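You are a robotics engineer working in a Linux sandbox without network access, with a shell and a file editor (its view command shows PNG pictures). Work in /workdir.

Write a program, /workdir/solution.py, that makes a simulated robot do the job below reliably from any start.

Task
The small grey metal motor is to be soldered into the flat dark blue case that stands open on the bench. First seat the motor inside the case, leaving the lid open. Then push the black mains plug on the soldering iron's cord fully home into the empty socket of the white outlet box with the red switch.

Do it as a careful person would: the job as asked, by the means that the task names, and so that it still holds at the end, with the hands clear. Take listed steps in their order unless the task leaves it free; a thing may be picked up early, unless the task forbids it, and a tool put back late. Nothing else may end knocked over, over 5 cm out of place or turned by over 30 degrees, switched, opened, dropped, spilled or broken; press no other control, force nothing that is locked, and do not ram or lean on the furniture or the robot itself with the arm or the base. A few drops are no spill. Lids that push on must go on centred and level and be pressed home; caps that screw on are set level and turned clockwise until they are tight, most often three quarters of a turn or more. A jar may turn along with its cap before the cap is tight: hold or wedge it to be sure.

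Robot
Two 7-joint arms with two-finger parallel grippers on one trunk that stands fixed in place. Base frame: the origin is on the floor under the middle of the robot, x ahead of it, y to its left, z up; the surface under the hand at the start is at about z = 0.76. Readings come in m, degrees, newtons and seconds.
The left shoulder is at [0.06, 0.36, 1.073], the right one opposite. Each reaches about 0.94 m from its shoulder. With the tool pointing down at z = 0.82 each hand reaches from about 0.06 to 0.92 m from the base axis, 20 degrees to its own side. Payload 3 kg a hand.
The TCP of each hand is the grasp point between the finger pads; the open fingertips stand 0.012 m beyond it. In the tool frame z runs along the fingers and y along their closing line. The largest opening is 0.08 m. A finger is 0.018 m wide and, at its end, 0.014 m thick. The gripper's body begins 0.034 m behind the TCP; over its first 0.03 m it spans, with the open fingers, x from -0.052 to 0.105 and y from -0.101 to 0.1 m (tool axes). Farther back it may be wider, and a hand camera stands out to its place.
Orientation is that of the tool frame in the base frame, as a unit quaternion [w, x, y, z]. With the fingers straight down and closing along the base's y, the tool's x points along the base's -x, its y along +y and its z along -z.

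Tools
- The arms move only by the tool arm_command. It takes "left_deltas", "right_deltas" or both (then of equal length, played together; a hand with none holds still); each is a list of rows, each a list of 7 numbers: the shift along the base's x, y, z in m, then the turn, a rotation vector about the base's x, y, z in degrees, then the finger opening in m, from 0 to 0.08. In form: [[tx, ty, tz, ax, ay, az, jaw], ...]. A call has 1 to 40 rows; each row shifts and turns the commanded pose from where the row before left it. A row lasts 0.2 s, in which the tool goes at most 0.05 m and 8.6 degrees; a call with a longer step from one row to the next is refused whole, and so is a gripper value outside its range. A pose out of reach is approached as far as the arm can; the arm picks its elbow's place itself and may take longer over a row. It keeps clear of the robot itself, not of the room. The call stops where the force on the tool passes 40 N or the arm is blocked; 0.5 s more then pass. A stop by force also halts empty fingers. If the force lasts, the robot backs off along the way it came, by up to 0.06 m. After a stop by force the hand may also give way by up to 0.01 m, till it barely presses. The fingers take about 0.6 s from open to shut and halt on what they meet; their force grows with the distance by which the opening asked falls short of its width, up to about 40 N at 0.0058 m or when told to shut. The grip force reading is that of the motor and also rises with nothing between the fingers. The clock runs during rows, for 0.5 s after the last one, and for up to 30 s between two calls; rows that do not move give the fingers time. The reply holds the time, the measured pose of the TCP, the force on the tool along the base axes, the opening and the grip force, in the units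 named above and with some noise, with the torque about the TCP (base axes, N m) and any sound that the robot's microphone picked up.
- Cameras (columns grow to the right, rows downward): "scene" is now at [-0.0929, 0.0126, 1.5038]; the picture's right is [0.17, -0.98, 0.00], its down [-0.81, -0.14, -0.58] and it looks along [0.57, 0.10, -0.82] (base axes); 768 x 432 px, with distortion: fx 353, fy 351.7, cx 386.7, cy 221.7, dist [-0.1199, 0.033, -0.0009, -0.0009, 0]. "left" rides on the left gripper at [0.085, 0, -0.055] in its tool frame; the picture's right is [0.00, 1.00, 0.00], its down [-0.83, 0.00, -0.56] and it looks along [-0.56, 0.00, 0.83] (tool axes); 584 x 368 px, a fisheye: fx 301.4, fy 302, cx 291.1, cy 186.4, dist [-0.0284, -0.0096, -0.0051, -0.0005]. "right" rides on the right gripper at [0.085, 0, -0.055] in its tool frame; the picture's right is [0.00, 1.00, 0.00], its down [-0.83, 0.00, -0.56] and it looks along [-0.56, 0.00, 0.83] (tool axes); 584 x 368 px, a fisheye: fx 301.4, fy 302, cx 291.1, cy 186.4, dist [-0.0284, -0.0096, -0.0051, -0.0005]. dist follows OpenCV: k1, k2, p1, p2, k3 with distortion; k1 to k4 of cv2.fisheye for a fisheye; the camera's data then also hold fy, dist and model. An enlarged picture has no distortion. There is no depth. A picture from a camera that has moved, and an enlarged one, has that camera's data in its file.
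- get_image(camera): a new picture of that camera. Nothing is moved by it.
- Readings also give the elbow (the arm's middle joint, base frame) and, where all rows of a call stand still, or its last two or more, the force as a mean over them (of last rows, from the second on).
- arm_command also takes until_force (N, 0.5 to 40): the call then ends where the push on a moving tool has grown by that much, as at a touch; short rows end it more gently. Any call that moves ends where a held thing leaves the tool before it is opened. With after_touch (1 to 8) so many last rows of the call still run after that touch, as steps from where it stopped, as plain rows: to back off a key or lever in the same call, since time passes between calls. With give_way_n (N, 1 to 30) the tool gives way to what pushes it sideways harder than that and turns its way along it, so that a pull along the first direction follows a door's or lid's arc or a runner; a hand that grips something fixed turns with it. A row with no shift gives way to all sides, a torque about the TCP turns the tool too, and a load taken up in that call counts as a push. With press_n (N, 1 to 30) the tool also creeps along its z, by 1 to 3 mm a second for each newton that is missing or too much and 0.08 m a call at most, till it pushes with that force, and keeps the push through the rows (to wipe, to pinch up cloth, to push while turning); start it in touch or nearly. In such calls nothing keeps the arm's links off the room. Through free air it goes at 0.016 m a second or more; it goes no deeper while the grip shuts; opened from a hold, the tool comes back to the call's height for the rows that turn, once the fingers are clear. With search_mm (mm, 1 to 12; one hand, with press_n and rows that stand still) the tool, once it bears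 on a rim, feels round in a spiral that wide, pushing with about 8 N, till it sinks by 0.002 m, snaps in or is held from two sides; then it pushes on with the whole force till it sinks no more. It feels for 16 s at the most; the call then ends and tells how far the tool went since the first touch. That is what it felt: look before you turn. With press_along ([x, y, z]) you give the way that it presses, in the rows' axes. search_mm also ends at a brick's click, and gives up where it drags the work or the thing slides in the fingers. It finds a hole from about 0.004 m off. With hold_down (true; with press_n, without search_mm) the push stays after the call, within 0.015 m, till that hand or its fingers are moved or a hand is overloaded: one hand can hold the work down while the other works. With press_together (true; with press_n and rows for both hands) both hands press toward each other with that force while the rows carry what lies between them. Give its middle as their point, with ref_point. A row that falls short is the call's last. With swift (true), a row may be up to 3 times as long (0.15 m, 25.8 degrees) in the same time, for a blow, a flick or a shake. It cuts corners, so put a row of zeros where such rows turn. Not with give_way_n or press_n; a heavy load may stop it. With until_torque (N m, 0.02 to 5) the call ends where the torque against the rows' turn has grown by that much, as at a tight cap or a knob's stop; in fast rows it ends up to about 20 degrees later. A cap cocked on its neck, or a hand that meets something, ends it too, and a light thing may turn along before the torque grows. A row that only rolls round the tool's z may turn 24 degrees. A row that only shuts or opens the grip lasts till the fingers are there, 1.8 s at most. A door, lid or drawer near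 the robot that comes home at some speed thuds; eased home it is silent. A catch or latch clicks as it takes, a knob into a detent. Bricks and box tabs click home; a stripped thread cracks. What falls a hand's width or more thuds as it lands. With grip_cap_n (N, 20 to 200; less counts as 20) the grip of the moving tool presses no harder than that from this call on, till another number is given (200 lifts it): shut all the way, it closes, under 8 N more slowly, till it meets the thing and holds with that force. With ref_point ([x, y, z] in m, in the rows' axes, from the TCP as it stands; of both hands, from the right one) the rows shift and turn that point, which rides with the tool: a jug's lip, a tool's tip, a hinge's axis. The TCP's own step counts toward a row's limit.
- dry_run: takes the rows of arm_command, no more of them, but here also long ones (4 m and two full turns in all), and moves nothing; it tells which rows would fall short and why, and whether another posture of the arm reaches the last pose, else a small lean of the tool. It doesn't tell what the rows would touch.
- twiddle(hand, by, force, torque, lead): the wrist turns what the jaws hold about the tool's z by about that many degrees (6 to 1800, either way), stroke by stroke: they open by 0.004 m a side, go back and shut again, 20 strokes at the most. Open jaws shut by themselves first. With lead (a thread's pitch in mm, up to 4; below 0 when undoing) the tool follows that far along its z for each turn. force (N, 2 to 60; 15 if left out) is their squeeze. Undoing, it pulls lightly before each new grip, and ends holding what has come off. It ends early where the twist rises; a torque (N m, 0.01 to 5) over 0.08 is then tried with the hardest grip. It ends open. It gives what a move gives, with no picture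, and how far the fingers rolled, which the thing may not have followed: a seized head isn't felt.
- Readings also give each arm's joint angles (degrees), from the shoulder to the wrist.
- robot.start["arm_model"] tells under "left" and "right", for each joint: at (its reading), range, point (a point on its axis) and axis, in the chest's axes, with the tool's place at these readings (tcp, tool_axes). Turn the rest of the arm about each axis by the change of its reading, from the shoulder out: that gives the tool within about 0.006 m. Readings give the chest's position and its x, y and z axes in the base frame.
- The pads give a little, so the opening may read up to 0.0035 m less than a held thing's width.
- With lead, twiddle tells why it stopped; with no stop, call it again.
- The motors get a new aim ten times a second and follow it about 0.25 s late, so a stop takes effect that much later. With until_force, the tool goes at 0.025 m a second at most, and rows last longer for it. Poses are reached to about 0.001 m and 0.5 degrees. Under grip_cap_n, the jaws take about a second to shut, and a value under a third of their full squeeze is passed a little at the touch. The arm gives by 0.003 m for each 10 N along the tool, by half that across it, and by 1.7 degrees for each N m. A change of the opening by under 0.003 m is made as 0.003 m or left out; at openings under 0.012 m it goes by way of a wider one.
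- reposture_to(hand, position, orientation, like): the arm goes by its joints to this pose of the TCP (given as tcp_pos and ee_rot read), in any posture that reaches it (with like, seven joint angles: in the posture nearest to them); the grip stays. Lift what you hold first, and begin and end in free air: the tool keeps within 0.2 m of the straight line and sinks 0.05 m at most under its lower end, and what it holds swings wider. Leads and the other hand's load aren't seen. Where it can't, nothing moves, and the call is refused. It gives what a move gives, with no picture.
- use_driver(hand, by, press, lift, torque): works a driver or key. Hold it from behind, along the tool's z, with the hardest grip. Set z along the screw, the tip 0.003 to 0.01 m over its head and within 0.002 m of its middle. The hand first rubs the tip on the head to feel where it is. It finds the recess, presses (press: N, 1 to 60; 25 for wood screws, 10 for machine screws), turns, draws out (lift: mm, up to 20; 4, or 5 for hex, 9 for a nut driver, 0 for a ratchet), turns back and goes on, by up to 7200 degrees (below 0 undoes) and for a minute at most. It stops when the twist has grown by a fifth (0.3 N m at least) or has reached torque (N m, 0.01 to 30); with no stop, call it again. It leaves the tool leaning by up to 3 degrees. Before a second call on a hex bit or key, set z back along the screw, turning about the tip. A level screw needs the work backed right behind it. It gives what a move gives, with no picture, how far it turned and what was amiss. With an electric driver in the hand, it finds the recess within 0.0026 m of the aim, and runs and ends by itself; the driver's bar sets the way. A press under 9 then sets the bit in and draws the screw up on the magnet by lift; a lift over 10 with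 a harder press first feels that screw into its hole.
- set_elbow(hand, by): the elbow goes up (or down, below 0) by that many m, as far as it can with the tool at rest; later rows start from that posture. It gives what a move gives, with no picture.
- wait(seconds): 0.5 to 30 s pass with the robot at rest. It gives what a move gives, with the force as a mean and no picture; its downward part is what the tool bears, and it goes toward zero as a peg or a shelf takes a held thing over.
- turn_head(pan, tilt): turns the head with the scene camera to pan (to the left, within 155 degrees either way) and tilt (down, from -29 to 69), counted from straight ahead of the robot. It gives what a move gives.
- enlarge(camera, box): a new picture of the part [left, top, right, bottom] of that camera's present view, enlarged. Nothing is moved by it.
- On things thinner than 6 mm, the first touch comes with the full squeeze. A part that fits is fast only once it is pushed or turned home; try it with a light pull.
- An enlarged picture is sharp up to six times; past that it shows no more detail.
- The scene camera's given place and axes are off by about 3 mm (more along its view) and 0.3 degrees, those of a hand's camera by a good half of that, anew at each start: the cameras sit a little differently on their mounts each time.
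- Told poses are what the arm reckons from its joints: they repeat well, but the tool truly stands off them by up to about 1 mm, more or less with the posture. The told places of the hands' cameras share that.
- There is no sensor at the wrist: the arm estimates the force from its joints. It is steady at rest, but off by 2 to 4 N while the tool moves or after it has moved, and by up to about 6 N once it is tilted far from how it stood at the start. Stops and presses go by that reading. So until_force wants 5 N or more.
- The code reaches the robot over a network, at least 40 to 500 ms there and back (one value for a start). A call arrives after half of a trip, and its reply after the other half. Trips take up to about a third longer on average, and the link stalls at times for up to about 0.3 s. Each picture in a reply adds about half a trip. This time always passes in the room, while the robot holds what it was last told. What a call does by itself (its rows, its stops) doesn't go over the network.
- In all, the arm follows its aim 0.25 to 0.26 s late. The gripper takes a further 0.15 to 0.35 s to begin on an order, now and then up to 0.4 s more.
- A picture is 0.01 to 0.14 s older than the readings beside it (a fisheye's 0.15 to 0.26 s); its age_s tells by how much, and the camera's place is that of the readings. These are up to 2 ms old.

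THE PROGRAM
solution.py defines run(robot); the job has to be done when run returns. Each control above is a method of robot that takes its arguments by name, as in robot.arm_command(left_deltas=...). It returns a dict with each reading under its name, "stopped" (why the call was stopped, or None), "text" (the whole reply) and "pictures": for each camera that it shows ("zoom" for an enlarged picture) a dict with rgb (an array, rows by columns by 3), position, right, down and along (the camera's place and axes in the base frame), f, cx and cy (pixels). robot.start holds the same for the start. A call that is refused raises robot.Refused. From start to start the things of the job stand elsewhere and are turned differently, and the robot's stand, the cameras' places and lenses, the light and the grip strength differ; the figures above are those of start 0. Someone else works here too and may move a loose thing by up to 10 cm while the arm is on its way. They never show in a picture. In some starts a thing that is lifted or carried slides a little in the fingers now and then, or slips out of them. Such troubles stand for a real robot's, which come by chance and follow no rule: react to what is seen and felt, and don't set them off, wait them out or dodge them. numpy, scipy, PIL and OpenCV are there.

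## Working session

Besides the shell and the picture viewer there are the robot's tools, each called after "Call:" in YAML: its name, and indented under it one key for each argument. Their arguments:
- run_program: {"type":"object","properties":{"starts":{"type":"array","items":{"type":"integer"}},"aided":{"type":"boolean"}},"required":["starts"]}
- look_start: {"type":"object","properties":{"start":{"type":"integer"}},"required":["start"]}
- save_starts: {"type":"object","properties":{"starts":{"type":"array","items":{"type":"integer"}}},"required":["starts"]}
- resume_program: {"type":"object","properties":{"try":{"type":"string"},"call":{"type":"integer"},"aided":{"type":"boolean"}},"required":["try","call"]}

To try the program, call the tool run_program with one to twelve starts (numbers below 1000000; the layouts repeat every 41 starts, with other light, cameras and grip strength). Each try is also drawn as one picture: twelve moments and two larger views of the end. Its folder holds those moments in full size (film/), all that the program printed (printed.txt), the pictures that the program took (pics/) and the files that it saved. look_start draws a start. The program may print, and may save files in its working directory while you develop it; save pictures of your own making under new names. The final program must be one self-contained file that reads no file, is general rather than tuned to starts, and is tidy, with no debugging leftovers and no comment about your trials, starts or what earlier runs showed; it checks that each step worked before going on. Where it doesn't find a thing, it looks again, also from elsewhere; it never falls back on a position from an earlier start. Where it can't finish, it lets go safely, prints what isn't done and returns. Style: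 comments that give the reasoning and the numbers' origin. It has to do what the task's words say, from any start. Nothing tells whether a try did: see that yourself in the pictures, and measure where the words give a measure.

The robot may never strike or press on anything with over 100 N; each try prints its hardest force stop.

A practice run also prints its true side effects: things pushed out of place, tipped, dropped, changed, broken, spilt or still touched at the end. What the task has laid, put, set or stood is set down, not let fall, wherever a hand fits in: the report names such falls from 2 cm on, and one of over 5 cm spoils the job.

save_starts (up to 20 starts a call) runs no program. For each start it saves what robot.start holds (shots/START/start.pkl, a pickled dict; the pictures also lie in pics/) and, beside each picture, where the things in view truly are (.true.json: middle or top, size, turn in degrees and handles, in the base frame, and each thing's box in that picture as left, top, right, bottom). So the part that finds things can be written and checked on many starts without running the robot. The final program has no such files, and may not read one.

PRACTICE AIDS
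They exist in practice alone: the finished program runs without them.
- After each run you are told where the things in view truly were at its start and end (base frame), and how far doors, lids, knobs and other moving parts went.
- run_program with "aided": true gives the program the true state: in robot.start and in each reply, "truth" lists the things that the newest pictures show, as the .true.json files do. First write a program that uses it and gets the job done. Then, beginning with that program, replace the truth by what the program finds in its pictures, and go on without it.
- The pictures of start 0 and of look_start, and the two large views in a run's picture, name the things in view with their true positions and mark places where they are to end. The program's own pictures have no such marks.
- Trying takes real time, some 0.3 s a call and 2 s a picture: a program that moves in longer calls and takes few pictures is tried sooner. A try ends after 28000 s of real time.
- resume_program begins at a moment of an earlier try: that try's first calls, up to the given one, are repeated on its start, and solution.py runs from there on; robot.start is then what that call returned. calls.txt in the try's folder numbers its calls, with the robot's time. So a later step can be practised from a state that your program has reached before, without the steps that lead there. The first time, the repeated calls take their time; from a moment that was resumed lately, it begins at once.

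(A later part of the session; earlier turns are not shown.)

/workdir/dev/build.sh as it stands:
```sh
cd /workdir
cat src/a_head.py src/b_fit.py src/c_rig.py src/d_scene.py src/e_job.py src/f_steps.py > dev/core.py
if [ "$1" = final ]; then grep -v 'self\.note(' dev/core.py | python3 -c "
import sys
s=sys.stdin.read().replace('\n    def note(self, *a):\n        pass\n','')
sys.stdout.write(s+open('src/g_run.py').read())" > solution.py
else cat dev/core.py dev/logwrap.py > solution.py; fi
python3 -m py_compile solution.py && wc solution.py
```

View /workdir/runs/082_start81/film.png

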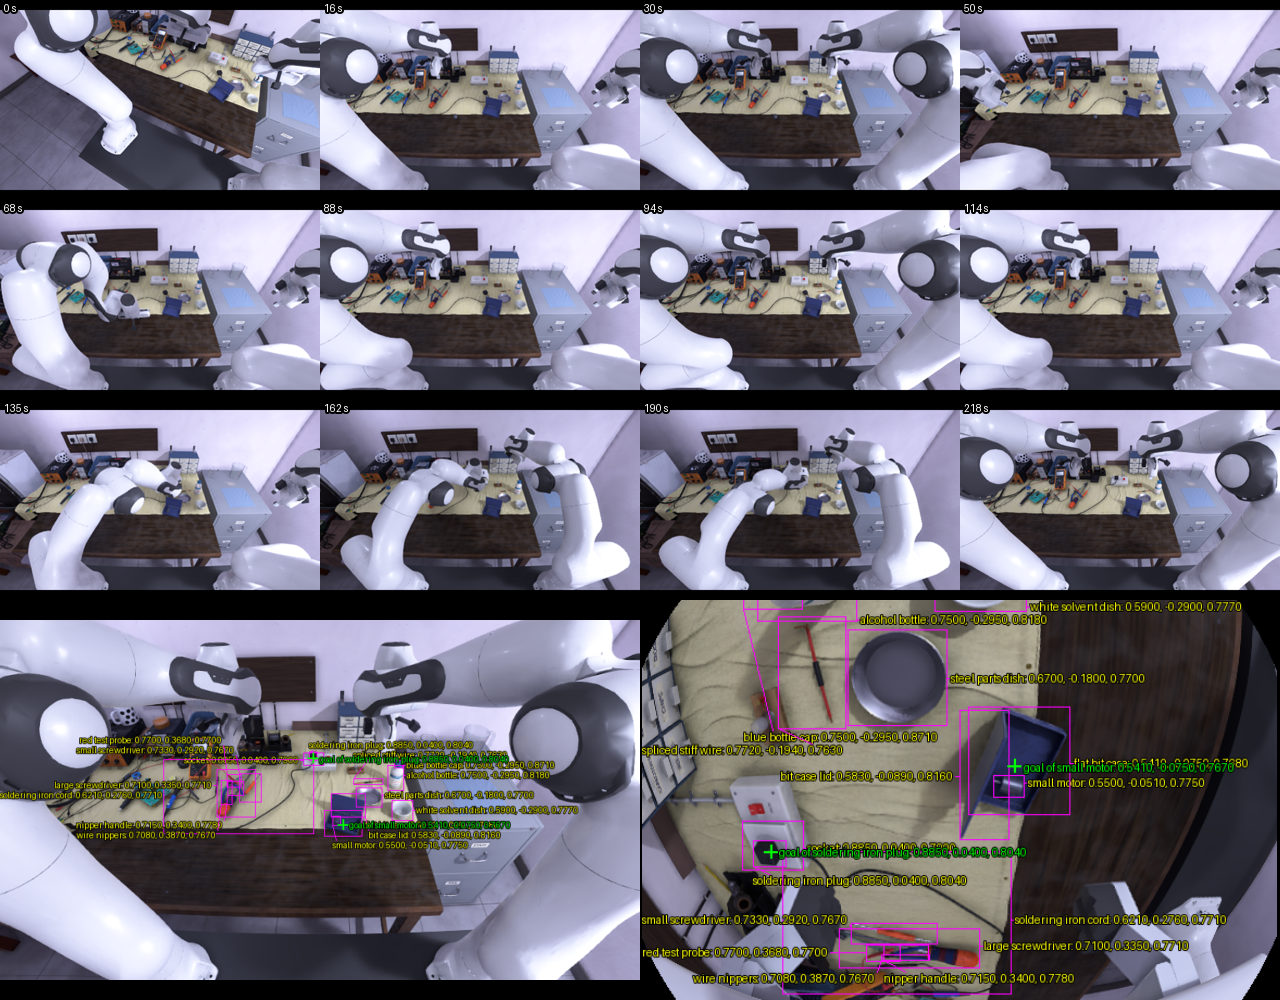

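View /workdir/runs/082_start444/film.png

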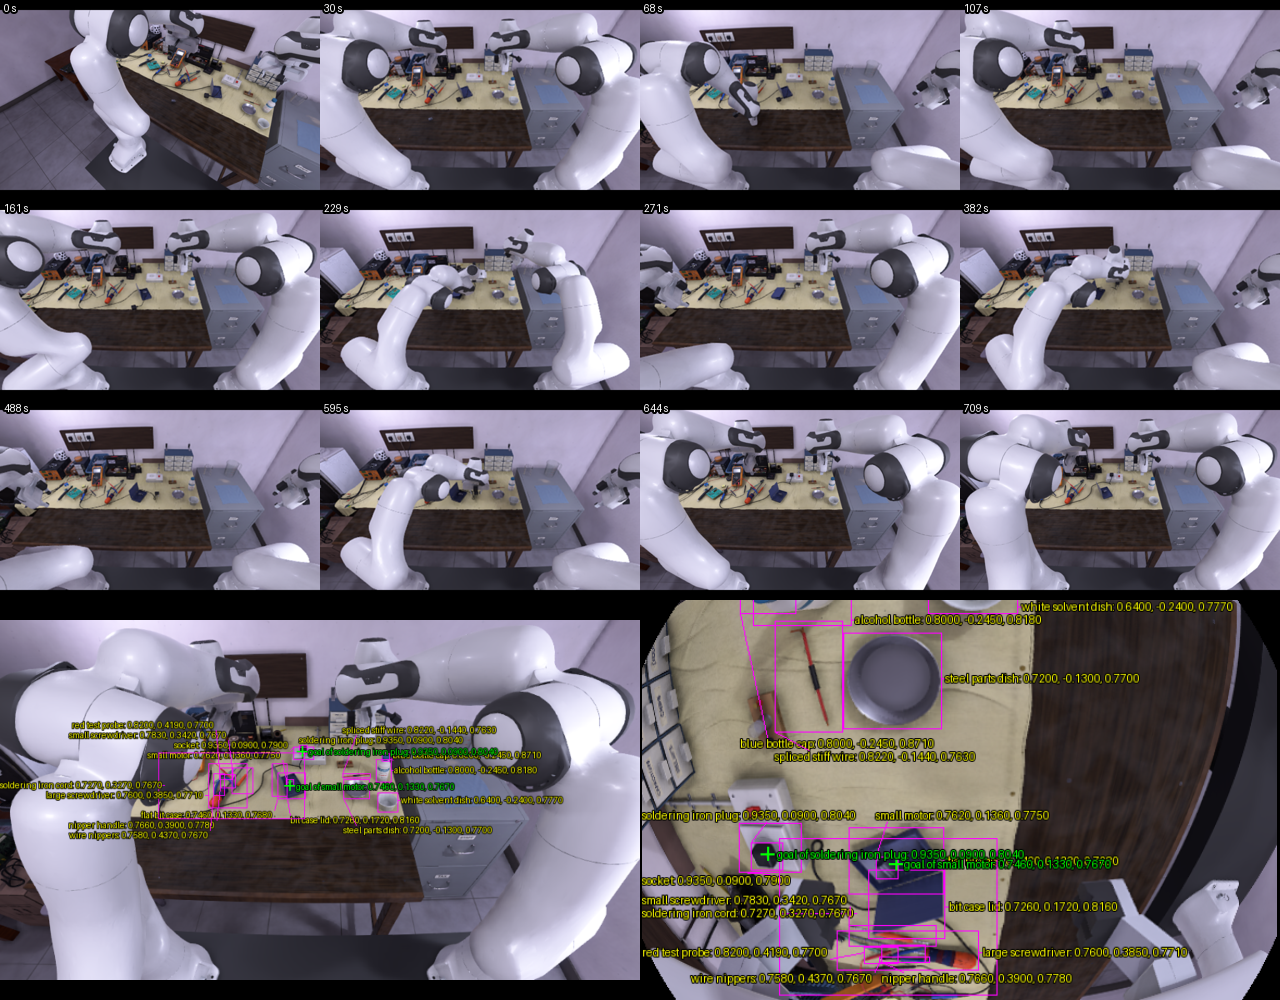

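```bash
cd /workdir && sed -n 1,80p solution.py; ls runs/082_start81/pics | tail -14; ls runs/082_start81/film
```

```text
"""Seat the motor in the open case, then push the iron's plug into the socket.

The things are found by colour and placed by fitting their outlines to
pictures from several cameras. Each move is first tried on a model of the arm,
because the light lid stands in the way and the socket lies at the very end of
the arm's reach: it is reached only with the fingers pitched forward. Where the
plug can't be picked up at that pitch, it is picked up more steeply and swung
upright in the fingers by pushing its pins against the outlet's front edge.

Lengths are in m, angles in degrees, forces in N, places in the base frame.
"""
import contextlib
import itertools
from collections import namedtuple

import cv2
import numpy as np
from scipy import ndimage
from scipy.spatial.transform import Rotation as Rot

BENCH = 0.76                # the bench top, as the task gives it
UP = np.array([0.0, 0.0, 1.0])
SIDE = {"left": 1, "right": -1}

# Sizes of the things, measured from close pictures.
MOTOR_RADIUS, MOTOR_BODY, MOTOR_SHAFT = 0.0104, 0.026, 0.008
MOTOR = np.array([MOTOR_BODY, 2 * MOTOR_RADIUS, 2 * MOTOR_RADIUS])
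CASE = np.array([0.078, 0.118, 0.017])      # the hinge runs along its -x edge
CASE_WALL, CASE_FLOOR = 0.002, 0.0045
LID, LID_OPEN = np.r_[CASE[:2], CASE_WALL], 95.0
PLUG = np.array([0.034, 0.034, 0.024])      # cord towards -x, pins down
PLUG_ROUNDING = 0.006
RELIEF_RADIUS, RELIEF_END = 0.0045, (-0.030, 0.0, 0.002)     # the cord's sleeve
PIN_LENGTH, PIN_SPACING, PIN_RADIUS = 0.019, 0.019, 0.002
TIPS = np.array([0.0, 0.0, -PLUG[2] / 2 - PIN_LENGTH])
PLATE_TOP = BENCH + 0.041   # the socket's flat face
PLATE_HALF = 0.042
SWITCH_OFFSET = 0.066       # from the socket's middle to the red switch
OUTLET, OUTLET_MIDDLE = np.array([0.09, 0.146, 0.03]), (0, -0.027, -0.026)      # from the socket

PAD = 0.004                 # the middle of the pads lies this far past the TCP


class Setback(Exception):
    """A step didn't work out; the caller lets go, looks again and retries."""


# --------------------------------------------------------------- geometry
# A hand pose is (x, y, z, heading, pitch, roll) of the middle of the pads.
# With the fingers down, heading is the side where the hand's camera sits;
# pitch swings the fingertips to that side.

def other(hand):
    return "left" if hand == "right" else "right"


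def turn(axes, angles):
    return Rot.from_euler(axes, angles, degrees=True).as_matrix()


def wrap(angle):
    return (angle + 180.0) % 360.0 - 180.0


def bearing(vector):
    return np.degrees(np.arctan2(vector[..., 1], vector[..., 0]))


def level(angle):
    """The level unit vector with that bearing."""
    return turn("z", angle)[..., 0]


def spacing(a, b):
    """The level distance between two places or poses."""
    return np.linalg.norm(a[:2] - b[:2])


def unit(vector):
    return vector / np.linalg.norm(vector, axis=-1, keepdims=True)
149_zoom.json
149_zoom.png
150_zoom.json
150_zoom.png
151_zoom.json
151_zoom.png
152_zoom.json
152_zoom.png
153_zoom.json
153_zoom.png
154_zoom.json
154_zoom.png
155_zoom.json
155_zoom.png
00_0s.png
01_16s.png
02_30s.png
03_50s.png
04_68s.png
05_88s.png
06_94s.png
07_114s.png
08_135s.png
09_162s.png
10_190s.png
11_218s.png
```

Call:
run_program:
  starts: [188,191,193,195,197,206,209,212,217,222]

```text
start 188: the program ran to its end; ended at 317 s after 191 calls; force stops 1, the hardest at 57 N; side effects: none; picture: runs/083_start188/film.png
truly, at the start (base frame, m): small motor middle [0.326, 0.134, 0.77], turned 131.0 degrees; flat bit case middle [0.662, 0.207, 0.768], turned -31.0 degrees; soldering iron plug middle [0.682, 0.103, 0.781], turned 94.0 degrees; socket middle [0.935, 0.09, 0.79], turned -90.0 degrees; blue bottle cap middle [0.8, -0.245, 0.871], turned -90.0 degrees; steel parts dish middle [0.72, -0.13, 0.77], turned -90.0 degrees; alcohol bottle middle [0.8, -0.245, 0.818], turned -90.0 degrees; white solvent dish middle [0.64, -0.24, 0.777], turned -90.0 degrees; spliced stiff wire middle [0.822, -0.144, 0.763], turned -82.0 degrees; test lamp middle [0.89, -0.095, 0.784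], turned -85.0 degrees; bit case lid middle [0.624, 0.23, 0.816], turned to 95.0 degrees (shut 0.0, open 95.0); bench outlet switch middle [0.936, 0.024, 0.796], turned to -12.0 degrees (shut -12.0, open 12.0); large screwdriver middle [0.76, 0.385, 0.771], turned -15.0 degrees; soldering iron cord middle [0.688, 0.379, 0.769]
truly, at the end (base frame, m): small motor middle [0.673, 0.209, 0.775], turned -32.0 degrees; flat bit case middle [0.662, 0.207, 0.768], turned -31.0 degrees; soldering iron plug middle [0.935, 0.09, 0.804], turned -90.0 degrees; socket middle [0.935, 0.09, 0.79], turned -90.0 degrees; bit case lid middle [0.624, 0.23, 0.816], turned to 95.0 degrees (shut 0.0, open 95.0); blue bottle cap middle [0.8, -0.245, 0.871], turned -90.0 degrees; soldering iron cord middle [0.737, 0.318, 0.772]; steel parts dish middle [0.72, -0.13, 0.77], turned -90.0 degrees; large screwdriver middle [0.76, 0.385, 0.771], turned -15.0 degrees; white solvent dish middle [0.64, -0.24, 0.777], turned -90.0 degrees; nipper handle middle [0.766, 0.39, 0.778], turned to 29.8 degrees (shut 0.0, open 30.0); alcohol bottle middle [0.8, -0.245, 0.818], turned -90.0 degrees; small screwdriver middle [0.783, 0.342, 0.767], turned -18.0 degrees; spliced stiff wire middle [0.822, -0.144, 0.763], turned -82.0 degrees; wire nippers middle [0.758, 0.437, 0.767], turned 6.0 degrees; red test probe middle [0.82, 0.419, 0.77], turned -138.0 degrees
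truly, parts that move: bit case lid turns from 0 (shut) to 95 (open) degrees: 95 at the start, 95 to 95 on the way, 95 at the end; bench outlet switch turns from -12 (shut) to 12 (open) degrees: -12 at the start, -12 to -12 on the way, -12 at the end; nipper handle turns from 0 (shut) to 30 (open) degrees: 29.8 at the start, 29.8 to 29.8 on the way, 29.8 at the end; tweezer leaf turns from 0 (shut) to 3 (open) degrees: 3.2 at the start, 3.2 to 3.2 on the way, 3.2 at the end; stand solder reel turns from -720 (shut) to 720 (open) degrees: 0 at the start, 0 to 0 on the way, 0 at the end; salvage drawer slides from 0 (shut) to 105 (open) mm: 0 at the start, 0 to 0 on the way, 0 at the end; sleeves drawer slides from 0 (shut) to 105 (open) mm: 0 at the start, 0 to 0 on the way, 0 at the end; cells drawer slides from 0 (shut) to 105 (open) mm: 0 at the start, 0 to 0 on the way, 0 at the end
Setback: the motor isn't where it was
Setback: stopped in row 5 (left hand): the held thing left the tool; the commanded pose is now the measured one
Done.

start 191: the program ran to its end; ended at 298 s after 190 calls; force stops 0; side effects: none; picture: runs/083_start191/film.png
truly, at the start (base frame, m): small motor middle [0.402, 0.047, 0.77], turned -174.0 degrees; flat bit case middle [0.61, 0.112, 0.768], turned -133.0 degrees; soldering iron plug middle [0.662, -0.005, 0.781], turned 121.0 degrees; socket middle [0.885, 0.04, 0.79], turned -90.0 degrees; bit case lid middle [0.64, 0.144, 0.816], turned to 95.0 degrees (shut 0.0, open 95.0); soldering iron cord middle [0.609, 0.283, 0.765]; large screwdriver middle [0.71, 0.335, 0.771], turned -15.0 degrees; blue bottle cap middle [0.75, -0.295, 0.871], turned -90.0 degrees; white solvent dish middle [0.59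, -0.29, 0.777], turned -90.0 degrees; steel parts dish middle [0.67, -0.18, 0.77], turned -90.0 degrees; nipper handle middle [0.715, 0.34, 0.778], turned to 29.8 degrees (shut 0.0, open 30.0); small screwdriver middle [0.733, 0.292, 0.767], turned -18.0 degrees; wire nippers middle [0.708, 0.387, 0.767], turned 5.0 degrees; alcohol bottle middle [0.75, -0.295, 0.818], turned -90.0 degrees; spliced stiff wire middle [0.772, -0.194, 0.763], turned -82.0 degrees; red test probe middle [0.77, 0.369, 0.77], turned -137.0 degrees
truly, at the end (base frame, m): small motor middle [0.604, 0.11, 0.775], turned -159.0 degrees; flat bit case middle [0.61, 0.112, 0.768], turned -133.0 degrees; soldering iron plug middle [0.885, 0.04, 0.804], turned -90.0 degrees; socket middle [0.885, 0.04, 0.79], turned -90.0 degrees; blue bottle cap middle [0.75, -0.295, 0.871], turned -90.0 degrees; bit case lid middle [0.64, 0.144, 0.816], turned to 95.0 degrees (shut 0.0, open 95.0); soldering iron cord middle [0.651, 0.242, 0.768]; steel parts dish middle [0.67, -0.18, 0.77], turned -90.0 degrees; large screwdriver middle [0.71, 0.335, 0.771], turned -15.0 degrees; white solvent dish middle [0.59, -0.29, 0.777], turned -90.0 degrees; nipper handle middle [0.715, 0.34, 0.778], turned to 29.8 degrees (shut 0.0, open 30.0); alcohol bottle middle [0.75, -0.295, 0.818], turned -90.0 degrees; small screwdriver middle [0.733, 0.292, 0.767], turned -18.0 degrees; spliced stiff wire middle [0.772, -0.194, 0.763], turned -82.0 degrees; wire nippers middle [0.708, 0.387, 0.767], turned 5.0 degrees; red test probe middle [0.77, 0.369, 0.77], turned -138.0 degrees
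truly, parts that move: bit case lid turns from 0 (shut) to 95 (open) degrees: 95 at the start, 95 to 95 on the way, 95 at the end; nipper handle turns from 0 (shut) to 30 (open) degrees: 29.8 at the start, 29.8 to 29.8 on the way, 29.8 at the end; tweezer leaf turns from 0 (shut) to 3 (open) degrees: 3.2 at the start, 3.2 to 3.2 on the way, 3.2 at the end; iron temperature wheel turns from -125 (shut) to 125 (open) degrees: 25 at the start, 25 to 25 on the way, 25 at the end; bench outlet switch turns from -12 (shut) to 12 (open) degrees: -12 at the start, -12 to -12 on the way, -12 at the end; stand solder reel turns from -720 (shut) to 720 (open) degrees: 0 at the start, 0 to 0 on the way, 0 at the end; salvage drawer slides from 0 (shut) to 105 (open) mm: 0 at the start, 0 to 0 on the way, 0 at the end; cells drawer slides from 0 (shut) to 105 (open) mm: 0 at the start, 0 to 0 on the way, 0 at the end
Setback: stopped in row 5 (left hand): the held thing left the tool; the commanded pose is now the measured one
Done.

start 193: the program ran to its end; ended at 364 s after 229 calls; force stops 0; side effects: none; picture: runs/083_start193/film.png
truly, at the start (base frame, m): small motor middle [0.319, 0.249, 0.77], turned -69.0 degrees; flat bit case middle [0.617, -0.06, 0.768], turned 79.0 degrees; soldering iron plug middle [0.742, -0.042, 0.781], turned 112.0 degrees; socket middle [0.885, 0.04, 0.79], turned -90.0 degrees; blue bottle cap middle [0.75, -0.295, 0.871], turned -90.0 degrees; soldering iron cord middle [0.619, 0.264, 0.764]; white solvent dish middle [0.59, -0.29, 0.777], turned -90.0 degrees; alcohol bottle middle [0.75, -0.295, 0.818], turned -90.0 degrees; bit case lid middle [0.608, -0.103, 0.816], turned to 95.0 degrees (shut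 0.0, open 95.0); large screwdriver middle [0.71, 0.335, 0.771], turned -15.0 degrees; steel parts dish middle [0.67, -0.18, 0.77], turned -90.0 degrees; nipper handle middle [0.715, 0.34, 0.778], turned to 29.8 degrees (shut 0.0, open 30.0); small screwdriver middle [0.733, 0.292, 0.767], turned -18.0 degrees; spliced stiff wire middle [0.772, -0.194, 0.763], turned -82.0 degrees; wire nippers middle [0.708, 0.387, 0.767], turned 5.0 degrees; red test probe middle [0.77, 0.368, 0.77], turned -137.0 degrees
truly, at the end (base frame, m): small motor middle [0.616, -0.065, 0.775], turned -126.0 degrees; flat bit case middle [0.617, -0.06, 0.768], turned 79.0 degrees; soldering iron plug middle [0.885, 0.04, 0.804], turned -90.0 degrees; socket middle [0.885, 0.04, 0.79], turned -90.0 degrees; bit case lid middle [0.608, -0.103, 0.816], turned to 95.0 degrees (shut 0.0, open 95.0); blue bottle cap middle [0.75, -0.295, 0.871], turned -90.0 degrees; soldering iron cord middle [0.645, 0.259, 0.768]; steel parts dish middle [0.67, -0.18, 0.77], turned -90.0 degrees; large screwdriver middle [0.71, 0.335, 0.771], turned -15.0 degrees; white solvent dish middle [0.59, -0.29, 0.777], turned -90.0 degrees; nipper handle middle [0.715, 0.34, 0.778], turned to 29.8 degrees (shut 0.0, open 30.0); alcohol bottle middle [0.75, -0.295, 0.818], turned -90.0 degrees; small screwdriver middle [0.733, 0.292, 0.767], turned -18.0 degrees; wire nippers middle [0.708, 0.387, 0.767], turned 5.0 degrees; spliced stiff wire middle [0.772, -0.194, 0.763], turned -82.0 degrees; red test probe middle [0.77, 0.368, 0.77], turned -137.0 degrees
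truly, parts that move: bit case lid turns from 0 (shut) to 95 (open) degrees: 95 at the start, 95 to 95 on the way, 95 at the end; nipper handle turns from 0 (shut) to 30 (open) degrees: 29.8 at the start, 29.8 to 29.8 on the way, 29.8 at the end; iron temperature wheel turns from -125 (shut) to 125 (open) degrees: 25 at the start, 25 to 25 on the way, 25 at the end; tweezer leaf turns from 0 (shut) to 3 (open) degrees: 3.2 at the start, 3.2 to 3.2 on the way, 3.2 at the end; bench outlet switch turns from -12 (shut) to 12 (open) degrees: -12 at the start, -12 to -12 on the way, -12 at the end; cells drawer slides from 0 (shut) to 105 (open) mm: 0 at the start, 0 to 0 on the way, 0 at the end; capacitors drawer slides from 0 (shut) to 105 (open) mm: 0 at the start, 0 to 0 on the way, 0 at the end; stand solder reel turns from -720 (shut) to 720 (open) degrees: 0 at the start, 0 to 0 on the way, 0 at the end
Setback: the motor isn't where it was
Setback: stopped in row 5 (left hand): the held thing left the tool; the commanded pose is now the measured one
Done.

start 195: the program ran to its end; ended at 191 s after 129 calls; force stops 0; side effects: none; picture: runs/083_start195/film.png
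truly, at the start (base frame, m): small motor middle [0.465, 0.068, 0.77], turned 57.0 degrees; flat bit case middle [0.611, 0.143, 0.768], turned -142.0 degrees; soldering iron plug middle [0.755, 0.159, 0.781], turned 81.0 degrees; socket middle [0.885, 0.09, 0.79], turned -90.0 degrees; blue bottle cap middle [0.75, -0.245, 0.871], turned -90.0 degrees; white solvent dish middle [0.59, -0.24, 0.777], turned -90.0 degrees; steel parts dish middle [0.67, -0.13, 0.77], turned -90.0 degrees; bit case lid middle [0.645, 0.17, 0.816], turned to 95.0 degrees (shut 0.0, open 95.0); alcohol bottle middle [0.75, -0.245, 0.818], turned -90.0 degrees; soldering iron cord middle [0.618, 0.34, 0.764]; large screwdriver middle [0.71, 0.385, 0.771], turned -15.0 degrees; spliced stiff wire middle [0.772, -0.144, 0.763], turned -82.0 degrees; nipper handle middle [0.715, 0.39, 0.778], turned to 29.8 degrees (shut 0.0, open 30.0); small screwdriver middle [0.733, 0.342, 0.767], turned -18.0 degrees; wire nippers middle [0.708, 0.437, 0.767], turned 5.0 degrees; test lamp middle [0.84, -0.095, 0.784], turned -85.0 degrees
truly, at the end (base frame, m): small motor middle [0.629, 0.123, 0.775], turned 38.0 degrees; flat bit case middle [0.611, 0.143, 0.768], turned -142.0 degrees; soldering iron plug middle [0.885, 0.09, 0.804], turned -90.0 degrees; socket middle [0.885, 0.09, 0.79], turned -90.0 degrees; blue bottle cap middle [0.75, -0.245, 0.871], turned -90.0 degrees; bit case lid middle [0.645, 0.17, 0.816], turned to 95.0 degrees (shut 0.0, open 95.0); soldering iron cord middle [0.622, 0.332, 0.769]; steel parts dish middle [0.67, -0.13, 0.77], turned -90.0 degrees; large screwdriver middle [0.71, 0.385, 0.771], turned -15.0 degrees; white solvent dish middle [0.59, -0.24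, 0.777], turned -90.0 degrees; nipper handle middle [0.715, 0.39, 0.778], turned to 29.8 degrees (shut 0.0, open 30.0); alcohol bottle middle [0.75, -0.245, 0.818], turned -90.0 degrees; small screwdriver middle [0.733, 0.342, 0.767], turned -18.0 degrees; spliced stiff wire middle [0.772, -0.144, 0.763], turned -82.0 degrees; wire nippers middle [0.708, 0.437, 0.767], turned 5.0 degrees; red test probe middle [0.77, 0.419, 0.77], turned -137.0 degrees
truly, parts that move: bit case lid turns from 0 (shut) to 95 (open) degrees: 95 at the start, 95 to 95 on the way, 95 at the end; nipper handle turns from 0 (shut) to 30 (open) degrees: 29.8 at the start, 29.8 to 29.8 on the way, 29.8 at the end; iron temperature wheel turns from -125 (shut) to 125 (open) degrees: 25 at the start, 25 to 25 on the way, 25 at the end; bench outlet switch turns from -12 (shut) to 12 (open) degrees: -12 at the start, -12 to -12 on the way, -12 at the end; stand solder reel turns from -720 (shut) to 720 (open) degrees: 0 at the start, 0 to 0 on the way, 0 at the end; cells drawer slides from 0 (shut) to 105 (open) mm: 0 at the start, 0 to 0 on the way, 0 at the end; salvage drawer slides from 0 (shut) to 105 (open) mm: 0 at the start, 0 to 0 on the way, 0 at the end; sleeves drawer slides from 0 (shut) to 105 (open) mm: 0 at the start, 0 to 0 on the way, 0 at the end
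Done.

start 197: the program ran to its end; ended at 261 s after 152 calls; force stops 0; side effects: none; picture: runs/083_start197/film.png
truly, at the start (base frame, m): small motor middle [0.469, 0.28, 0.77], turned 29.0 degrees; flat bit case middle [0.56, -0.038, 0.768], turned -169.0 degrees; soldering iron plug middle [0.595, 0.181, 0.781], turned 105.0 degrees; socket middle [0.885, 0.04, 0.79], turned -90.0 degrees; blue bottle cap middle [0.75, -0.295, 0.871], turned -90.0 degrees; alcohol bottle middle [0.75, -0.295, 0.818], turned -90.0 degrees; steel parts dish middle [0.67, -0.18, 0.77], turned -90.0 degrees; bit case lid middle [0.603, -0.03, 0.816], turned to 95.0 degrees (shut 0.0, open 95.0); white solvent dish middle [0.59, -0.29, 0.777], turned -90.0 degrees; spliced stiff wire middle [0.772, -0.194, 0.763], turned -82.0 degrees; soldering iron cord middle [0.596, 0.306, 0.765]; large screwdriver middle [0.71, 0.335, 0.771], turned -15.0 degrees; test lamp middle [0.84, -0.145, 0.784], turned -85.0 degrees; nipper handle middle [0.715, 0.34, 0.778], turned to 29.8 degrees (shut 0.0, open 30.0); wire nippers middle [0.708, 0.387, 0.767], turned 5.0 degrees; bench outlet switch middle [0.886, -0.026, 0.796], turned to -12.0 degrees (shut -12.0, open 12.0)
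truly, at the end (base frame, m): small motor middle [0.559, -0.032, 0.774], turned 12.0 degrees; flat bit case middle [0.56, -0.038, 0.768], turned -169.0 degrees; soldering iron plug middle [0.885, 0.04, 0.804], turned -90.0 degrees; socket middle [0.885, 0.04, 0.79], turned -90.0 degrees; blue bottle cap middle [0.75, -0.295, 0.871], turned -90.0 degrees; bit case lid middle [0.603, -0.03, 0.816], turned to 95.0 degrees (shut 0.0, open 95.0); soldering iron cord middle [0.633, 0.269, 0.774]; steel parts dish middle [0.67, -0.18, 0.77], turned -90.0 degrees; large screwdriver middle [0.71, 0.335, 0.771], turned -15.0 degrees; white solvent dish middle [0.59, -0.29, 0.777], turned -90.0 degrees; nipper handle middle [0.716, 0.34, 0.778], turned to 29.8 degrees (shut 0.0, open 30.0); alcohol bottle middle [0.75, -0.295, 0.818], turned -90.0 degrees; small screwdriver middle [0.733, 0.292, 0.767], turned -18.0 degrees; wire nippers middle [0.708, 0.387, 0.767], turned 5.0 degrees; spliced stiff wire middle [0.772, -0.194, 0.763], turned -82.0 degrees; red test probe middle [0.77, 0.368, 0.77], turned -138.0 degrees
truly, parts that move: bit case lid turns from 0 (shut) to 95 (open) degrees: 95 at the start, 95 to 95 on the way, 95 at the end; nipper handle turns from 0 (shut) to 30 (open) degrees: 29.8 at the start, 29.8 to 29.8 on the way, 29.8 at the end; bench outlet switch turns from -12 (shut) to 12 (open) degrees: -12 at the start, -12 to -12 on the way, -12 at the end; tweezer leaf turns from 0 (shut) to 3 (open) degrees: 3.2 at the start, 3.2 to 3.2 on the way, 3.2 at the end; stand solder reel turns from -720 (shut) to 720 (open) degrees: 0 at the start, 0 to 0 on the way, 0 at the end; cells drawer slides from 0 (shut) to 105 (open) mm: 0 at the start, 0 to 0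 on the way, 0 at the end; salvage drawer slides from 0 (shut) to 105 (open) mm: 0 at the start, 0 to 0 on the way, 0 at the end; resistors drawer slides from 0 (shut) to 105 (open) mm: 0 at the start, 0 to 0 on the way, 0 at the end
Setback: stopped in row 3 (left hand): the held thing left the tool; the commanded pose is now the measured one
Done.

start 206: the program ran to its end; ended at 293 s after 191 calls; force stops 0; side effects: none; picture: runs/083_start206/film.png
truly, at the start (base frame, m): small motor middle [0.337, 0.071, 0.77], turned 11.0 degrees; flat bit case middle [0.607, 0.088, 0.768], turned -162.0 degrees; soldering iron plug middle [0.696, 0.156, 0.781], turned -80.0 degrees; socket middle [0.885, 0.04, 0.79], turned -90.0 degrees; blue bottle cap middle [0.75, -0.295, 0.871], turned -90.0 degrees; white solvent dish middle [0.59, -0.29, 0.777], turned -90.0 degrees; steel parts dish middle [0.67, -0.18, 0.77], turned -90.0 degrees; alcohol bottle middle [0.75, -0.295, 0.818], turned -90.0 degrees; spliced stiff wire middle [0.772, -0.194, 0.763], turned -82.0 degrees; large screwdriver middle [0.71, 0.335, 0.771], turned -15.0 degrees; soldering iron cord middle [0.593, 0.296, 0.764]; bit case lid middle [0.649, 0.102, 0.816], turned to 95.0 degrees (shut 0.0, open 95.0); test lamp middle [0.84, -0.145, 0.784], turned -85.0 degrees; nipper handle middle [0.715, 0.34, 0.778], turned to 29.8 degrees (shut 0.0, open 30.0); wire nippers middle [0.708, 0.387, 0.767], turned 5.0 degrees; small screwdriver middle [0.733, 0.292, 0.767], turned -18.0 degrees
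truly, at the end (base frame, m): small motor middle [0.609, 0.089, 0.775], turned 18.0 degrees; flat bit case middle [0.607, 0.088, 0.768], turned -162.0 degrees; soldering iron plug middle [0.885, 0.04, 0.804], turned -90.0 degrees; socket middle [0.885, 0.04, 0.79], turned -90.0 degrees; blue bottle cap middle [0.75, -0.295, 0.871], turned -90.0 degrees; bit case lid middle [0.649, 0.102, 0.816], turned to 95.0 degrees (shut 0.0, open 95.0); soldering iron cord middle [0.655, 0.271, 0.767]; steel parts dish middle [0.67, -0.18, 0.77], turned -90.0 degrees; large screwdriver middle [0.71, 0.335, 0.771], turned -15.0 degrees; white solvent dish middle [0.59, -0.29, 0.777], turned -90.0 degrees; nipper handle middle [0.716, 0.34, 0.778], turned to 29.8 degrees (shut 0.0, open 30.0); alcohol bottle middle [0.75, -0.295, 0.818], turned -90.0 degrees; small screwdriver middle [0.733, 0.292, 0.767], turned -18.0 degrees; wire nippers middle [0.708, 0.387, 0.767], turned 5.0 degrees; spliced stiff wire middle [0.772, -0.194, 0.763], turned -82.0 degrees; red test probe middle [0.77, 0.368, 0.77], turned -138.0 degrees
truly, parts that move: bit case lid turns from 0 (shut) to 95 (open) degrees: 95 at the start, 95 to 95 on the way, 95 at the end; nipper handle turns from 0 (shut) to 30 (open) degrees: 29.8 at the start, 29.8 to 29.8 on the way, 29.8 at the end; tweezer leaf turns from 0 (shut) to 3 (open) degrees: 3.2 at the start, 3.2 to 3.2 on the way, 3.2 at the end; bench outlet switch turns from -12 (shut) to 12 (open) degrees: -12 at the start, -12 to -12 on the way, -12 at the end; stand solder reel turns from -720 (shut) to 720 (open) degrees: 0 at the start, 0 to 0 on the way, 0 at the end; salvage drawer slides from 0 (shut) to 105 (open) mm: 0 at the start, 0 to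 0 on the way, 0 at the end; sleeves drawer slides from 0 (shut) to 105 (open) mm: 0 at the start, 0 to 0 on the way, 0 at the end; cells drawer slides from 0 (shut) to 105 (open) mm: 0 at the start, 0 to 0 on the way, 0 at the end
Setback: stopped in row 5 (left hand): the held thing left the tool; the commanded pose is now the measured one
Done.

start 209: the program ran to its end; ended at 219 s after 150 calls; force stops 0; side effects: none; picture: runs/083_start209/film.png
truly, at the start (base frame, m): small motor middle [0.727, 0.226, 0.77], turned 87.0 degrees; flat bit case middle [0.669, -0.038, 0.768], turned -46.0 degrees; soldering iron plug middle [0.714, 0.081, 0.781], turned -106.0 degrees; socket middle [0.885, 0.04, 0.79], turned -90.0 degrees; large screwdriver middle [0.71, 0.335, 0.771], turned -15.0 degrees; soldering iron cord middle [0.599, 0.287, 0.764]; nipper handle middle [0.715, 0.34, 0.778], turned to 29.8 degrees (shut 0.0, open 30.0); blue bottle cap middle [0.75, -0.295, 0.871], turned -90.0 degrees; white solvent dish middle [0.59, -0.29, 0.777], turned -90.0 degrees; small screwdriver middle [0.733, 0.292, 0.767], turned -18.0 degrees; wire nippers middle [0.708, 0.387, 0.767], turned 5.0 degrees; steel parts dish middle [0.67, -0.18, 0.77], turned -90.0 degrees; red test probe middle [0.77, 0.368, 0.77], turned -137.0 degrees; bit case lid middle [0.639, -0.007, 0.816], turned to 95.0 degrees (shut 0.0, open 95.0); alcohol bottle middle [0.75, -0.295, 0.818], turned -90.0 degrees; black test probe middle [0.759, 0.439, 0.766], turned 10.0 degrees
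truly, at the end (base frame, m): small motor middle [0.666, -0.036, 0.775], turned 134.0 degrees; flat bit case middle [0.669, -0.038, 0.768], turned -46.0 degrees; soldering iron plug middle [0.885, 0.04, 0.804], turned -90.0 degrees; socket middle [0.885, 0.04, 0.79], turned -90.0 degrees; blue bottle cap middle [0.75, -0.295, 0.871], turned -90.0 degrees; bit case lid middle [0.639, -0.007, 0.816], turned to 95.0 degrees (shut 0.0, open 95.0); soldering iron cord middle [0.655, 0.275, 0.767]; steel parts dish middle [0.67, -0.18, 0.77], turned -90.0 degrees; large screwdriver middle [0.71, 0.335, 0.771], turned -15.0 degrees; white solvent dish middle [0.59, -0.29, 0.777], turned -90.0 degrees; nipper handle middle [0.716, 0.34, 0.778], turned to 29.8 degrees (shut 0.0, open 30.0); alcohol bottle middle [0.75, -0.295, 0.818], turned -90.0 degrees; small screwdriver middle [0.733, 0.292, 0.767], turned -18.0 degrees; spliced stiff wire middle [0.772, -0.194, 0.763], turned -82.0 degrees; wire nippers middle [0.708, 0.387, 0.767], turned 5.0 degrees; red test probe middle [0.77, 0.368, 0.77], turned -138.0 degrees
truly, parts that move: nipper handle turns from 0 (shut) to 30 (open) degrees: 29.8 at the start, 29.8 to 29.8 on the way, 29.8 at the end; bit case lid turns from 0 (shut) to 95 (open) degrees: 95 at the start, 95 to 95 on the way, 95 at the end; tweezer leaf turns from 0 (shut) to 3 (open) degrees: 3.2 at the start, 3.2 to 3.2 on the way, 3.2 at the end; iron temperature wheel turns from -125 (shut) to 125 (open) degrees: 25 at the start, 25 to 25 on the way, 25 at the end; bench outlet switch turns from -12 (shut) to 12 (open) degrees: -12 at the start, -12 to -12 on the way, -12 at the end; stand solder reel turns from -720 (shut) to 720 (open) degrees: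 0 at the start, 0 to 0 on the way, 0 at the end; salvage drawer slides from 0 (shut) to 105 (open) mm: 0 at the start, 0 to 0 on the way, 0 at the end; cells drawer slides from 0 (shut) to 105 (open) mm: 0 at the start, 0 to 0 on the way, 0 at the end
Done.

start 212: the program ran to its end; ended at 223 s after 165 calls; force stops 0; side effects: none; picture: runs/083_start212/film.png
truly, at the start (base frame, m): small motor middle [0.604, 0.238, 0.77], turned 55.0 degrees; flat bit case middle [0.545, 0.111, 0.768], turned 116.0 degrees; soldering iron plug middle [0.549, -0.003, 0.781], turned 171.0 degrees; socket middle [0.885, 0.04, 0.79], turned -90.0 degrees; blue bottle cap middle [0.75, -0.295, 0.871], turned -90.0 degrees; steel parts dish middle [0.67, -0.18, 0.77], turned -90.0 degrees; soldering iron cord middle [0.575, 0.278, 0.765]; white solvent dish middle [0.59, -0.29, 0.777], turned -90.0 degrees; large screwdriver middle [0.71, 0.335, 0.771], turned -15.0 degrees; alcohol bottle middle [0.75, -0.295, 0.818], turned -90.0 degrees; bit case lid middle [0.564, 0.071, 0.816], turned to 95.0 degrees (shut 0.0, open 95.0); spliced stiff wire middle [0.772, -0.194, 0.763], turned -82.0 degrees; nipper handle middle [0.715, 0.34, 0.778], turned to 29.8 degrees (shut 0.0, open 30.0); small screwdriver middle [0.733, 0.292, 0.767], turned -18.0 degrees; wire nippers middle [0.708, 0.387, 0.767], turned 5.0 degrees; test lamp middle [0.84, -0.145, 0.784], turned -85.0 degrees
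truly, at the end (base frame, m): small motor middle [0.535, 0.133, 0.775], turned 28.0 degrees; flat bit case middle [0.545, 0.111, 0.768], turned 116.0 degrees; soldering iron plug middle [0.885, 0.04, 0.804], turned -90.0 degrees; socket middle [0.885, 0.04, 0.79], turned -90.0 degrees; blue bottle cap middle [0.75, -0.295, 0.871], turned -90.0 degrees; soldering iron cord middle [0.622, 0.289, 0.768]; steel parts dish middle [0.67, -0.18, 0.77], turned -90.0 degrees; large screwdriver middle [0.71, 0.335, 0.771], turned -15.0 degrees; bit case lid middle [0.564, 0.071, 0.816], turned to 95.0 degrees (shut 0.0, open 95.0); white solvent dish middle [0.59, -0.29, 0.777], turned -90.0 degrees; nipper handle middle [0.716, 0.34, 0.778], turned to 29.8 degrees (shut 0.0, open 30.0); alcohol bottle middle [0.75, -0.295, 0.818], turned -90.0 degrees; small screwdriver middle [0.733, 0.292, 0.767], turned -18.0 degrees; spliced stiff wire middle [0.772, -0.194, 0.763], turned -82.0 degrees; wire nippers middle [0.708, 0.387, 0.767], turned 5.0 degrees; red test probe middle [0.77, 0.368, 0.77], turned -138.0 degrees
truly, parts that move: bit case lid turns from 0 (shut) to 95 (open) degrees: 95 at the start, 95 to 95 on the way, 95 at the end; nipper handle turns from 0 (shut) to 30 (open) degrees: 29.8 at the start, 29.8 to 29.8 on the way, 29.8 at the end; tweezer leaf turns from 0 (shut) to 3 (open) degrees: 3.2 at the start, 3.2 to 3.2 on the way, 3.2 at the end; iron temperature wheel turns from -125 (shut) to 125 (open) degrees: 25 at the start, 25 to 25 on the way, 25 at the end; bench outlet switch turns from -12 (shut) to 12 (open) degrees: -12 at the start, -12 to -12 on the way, -12 at the end; stand solder reel turns from -720 (shut) to 720 (open) degrees: 0 at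 the start, 0 to 0 on the way, 0 at the end; cells drawer slides from 0 (shut) to 105 (open) mm: 0 at the start, 0 to 0 on the way, 0 at the end; salvage drawer slides from 0 (shut) to 105 (open) mm: 0 at the start, 0 to 0 on the way, 0 at the end
Done.

start 217: the program ran to its end; ended at 185 s after 112 calls; force stops 0; side effects: none; picture: runs/083_start217/film.png
truly, at the start (base frame, m): small motor middle [0.469, 0.207, 0.77], turned -134.0 degrees; flat bit case middle [0.612, -0.053, 0.768], turned 67.0 degrees; soldering iron plug middle [0.742, -0.038, 0.781], turned -68.0 degrees; socket middle [0.885, 0.04, 0.79], turned -90.0 degrees; soldering iron cord middle [0.597, 0.262, 0.765]; large screwdriver middle [0.71, 0.335, 0.771], turned -15.0 degrees; bit case lid middle [0.595, -0.094, 0.816], turned to 95.0 degrees (shut 0.0, open 95.0); nipper handle middle [0.715, 0.34, 0.778], turned to 29.8 degrees (shut 0.0, open 30.0); small screwdriver middle [0.733, 0.292, 0.767], turned -18.0 degrees; wire nippers middle [0.708, 0.387, 0.767], turned 5.0 degrees; white solvent dish middle [0.59, -0.29, 0.777], turned -90.0 degrees; blue bottle cap middle [0.75, -0.295, 0.871], turned -90.0 degrees; steel parts dish middle [0.67, -0.18, 0.77], turned -90.0 degrees; red test probe middle [0.77, 0.368, 0.77], turned -137.0 degrees; black test probe middle [0.759, 0.439, 0.766], turned 10.0 degrees; old toothbrush middle [0.793, 0.354, 0.767], turned -37.0 degrees
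truly, at the end (base frame, m): small motor middle [0.614, -0.05, 0.774], turned -112.0 degrees; flat bit case middle [0.612, -0.053, 0.768], turned 67.0 degrees; soldering iron plug middle [0.885, 0.04, 0.804], turned -90.0 degrees; socket middle [0.885, 0.04, 0.79], turned -90.0 degrees; bit case lid middle [0.595, -0.094, 0.816], turned to 95.0 degrees (shut 0.0, open 95.0); blue bottle cap middle [0.75, -0.295, 0.871], turned -90.0 degrees; soldering iron cord middle [0.621, 0.283, 0.767]; steel parts dish middle [0.67, -0.18, 0.77], turned -90.0 degrees; large screwdriver middle [0.71, 0.335, 0.771], turned -15.0 degrees; white solvent dish middle [0.59, -0.29, 0.777], turned -90.0 degrees; nipper handle middle [0.715, 0.34, 0.778], turned to 29.8 degrees (shut 0.0, open 30.0); alcohol bottle middle [0.75, -0.295, 0.818], turned -90.0 degrees; small screwdriver middle [0.733, 0.292, 0.767], turned -18.0 degrees; wire nippers middle [0.708, 0.387, 0.767], turned 5.0 degrees; spliced stiff wire middle [0.772, -0.194, 0.763], turned -82.0 degrees; red test probe middle [0.77, 0.368, 0.77], turned -137.0 degrees
truly, parts that move: bit case lid turns from 0 (shut) to 95 (open) degrees: 95 at the start, 95 to 95 on the way, 95 at the end; nipper handle turns from 0 (shut) to 30 (open) degrees: 29.8 at the start, 29.8 to 29.8 on the way, 29.8 at the end; tweezer leaf turns from 0 (shut) to 3 (open) degrees: 3.2 at the start, 3.2 to 3.2 on the way, 3.2 at the end; iron temperature wheel turns from -125 (shut) to 125 (open) degrees: 25 at the start, 25 to 25 on the way, 25 at the end; bench outlet switch turns from -12 (shut) to 12 (open) degrees: -12 at the start, -12 to -12 on the way, -12 at the end; multimeter dial turns from -150 (shut) to 150 (open) degrees: -60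 at the start, -60 to -60 on the way, -60 at the end; cells drawer slides from 0 (shut) to 105 (open) mm: 0 at the start, 0 to 0 on the way, 0 at the end; stand solder reel turns from -720 (shut) to 720 (open) degrees: 0 at the start, 0 to 0 on the way, 0 at the end
Done.

start 222: the program ran to its end; ended at 256 s after 147 calls; force stops 0; side effects: none; picture: runs/083_start222/film.png
truly, at the start (base frame, m): small motor middle [0.415, 0.155, 0.77], turned -146.0 degrees; flat bit case middle [0.742, -0.155, 0.768], turned 167.0 degrees; soldering iron plug middle [0.616, -0.067, 0.781], turned 108.0 degrees; socket middle [0.935, -0.11, 0.79], turned -90.0 degrees; white solvent dish middle [0.64, -0.44, 0.777], turned -90.0 degrees; steel parts dish middle [0.72, -0.33, 0.77], turned -90.0 degrees; soldering iron cord middle [0.642, 0.14, 0.765]; large screwdriver middle [0.76, 0.185, 0.771], turned -15.0 degrees; bit case lid middle [0.785, -0.165, 0.816], turned to 95.0 degrees (shut 0.0, open 95.0); blue bottle cap middle [0.8, -0.445, 0.871], turned -90.0 degrees; nipper handle middle [0.765, 0.19, 0.778], turned to 29.8 degrees (shut 0.0, open 30.0); alcohol bottle middle [0.8, -0.445, 0.818], turned -90.0 degrees; wire nippers middle [0.758, 0.237, 0.767], turned 5.0 degrees; spliced stiff wire middle [0.822, -0.344, 0.763], turned -82.0 degrees; small screwdriver middle [0.783, 0.142, 0.767], turned -18.0 degrees
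truly, at the end (base frame, m): small motor middle [0.737, -0.158, 0.774], turned 167.0 degrees; flat bit case middle [0.742, -0.155, 0.768], turned 167.0 degrees; soldering iron plug middle [0.935, -0.11, 0.804], turned -90.0 degrees; socket middle [0.935, -0.11, 0.79], turned -90.0 degrees; blue bottle cap middle [0.8, -0.445, 0.871], turned -90.0 degrees; soldering iron cord middle [0.673, 0.137, 0.768]; steel parts dish middle [0.72, -0.33, 0.77], turned -90.0 degrees; large screwdriver middle [0.76, 0.185, 0.771], turned -15.0 degrees; white solvent dish middle [0.64, -0.44, 0.777], turned -90.0 degrees; nipper handle middle [0.765, 0.19, 0.778], turned to 29.8 degrees (shut 0.0, open 30.0); bit case lid middle [0.785, -0.165, 0.816], turned to 95.0 degrees (shut 0.0, open 95.0); alcohol bottle middle [0.8, -0.445, 0.818], turned -90.0 degrees; small screwdriver middle [0.783, 0.142, 0.767], turned -18.0 degrees; spliced stiff wire middle [0.822, -0.344, 0.763], turned -82.0 degrees; wire nippers middle [0.758, 0.237, 0.767], turned 5.0 degrees; red test probe middle [0.82, 0.218, 0.77], turned -137.0 degrees
truly, parts that move: bit case lid turns from 0 (shut) to 95 (open) degrees: 95 at the start, 95 to 95 on the way, 95 at the end; nipper handle turns from 0 (shut) to 30 (open) degrees: 29.8 at the start, 29.8 to 29.8 on the way, 29.8 at the end; bench outlet switch turns from -12 (shut) to 12 (open) degrees: -12 at the start, -12 to -12 on the way, -12 at the end; tweezer leaf turns from 0 (shut) to 3 (open) degrees: 3.2 at the start, 3.2 to 3.2 on the way, 3.2 at the end; multimeter dial turns from -150 (shut) to 150 (open) degrees: -60 at the start, -60 to -60 on the way, -60 at the end; stand solder reel turns from -720 (shut) to 720 (open) degrees: 0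 at the start, 0 to 0 on the way, 0 at the end; parts box lid turns from 0 (shut) to 110 (open) degrees: 91 at the start, 91 to 91 on the way, 91 at the end
Setback: stopped in row 3 (right hand): the held thing left the tool; the commanded pose is now the measured one
Done.
```

```bash
cd /workdir && ls runs/083_start188; sed -n 125,180p runs/083_start188/calls.txt | awk '{printf "%s:%.1f:%s ", $1,$2-p,substr($4,1,3); p=$2}'; grep -i "stop\|force" runs/083_start188/calls.txt; bash dev/build.sh
```

```text
calls.txt
film
film.png
pics
printed.txt
solution.py
125:213.6:enl 126:1.7:dry 127:3.7:arm 128:1.4:rep 129:0.2:dry 130:4.3:arm 131:2.4:dry 132:5.3:arm 133:0.2:get 134:0.3:enl 135:2.3:dry 136:1.6:arm 137:1.7:arm 138:0.2:get 139:2.2:arm 140:1.8:arm 141:1.8:arm 142:8.7:arm 143:0.2:get 144:0.2:dry 145:5.3:arm 146:1.9:arm 147:0.2:get 148:0.2:enl 149:0.3:get 150:0.3:enl 151:0.2:get 152:0.3:enl 153:2.2:arm 154:0.9:arm 155:1.4:arm 156:3.9:arm 157:0.9:arm 158:1.4:arm 159:1.2:arm 160:0.2:get 161:0.3:enl 162:0.3:get 163:0.2:enl 164:3.3:arm 165:1.1:arm 166:1.1:arm 167:2.1:arm 168:1.5:arm 169:1.5:arm 170:1.5:arm 171:1.4:arm 172:1.5:arm 173:1.2:arm 174:1.5:arm 175:1.5:arm 176:1.7:arm 177:2.1:arm 178:0.2:dry 179:5.3:arm 180:0.2:dry   2016  13259 109325 solution.py
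```

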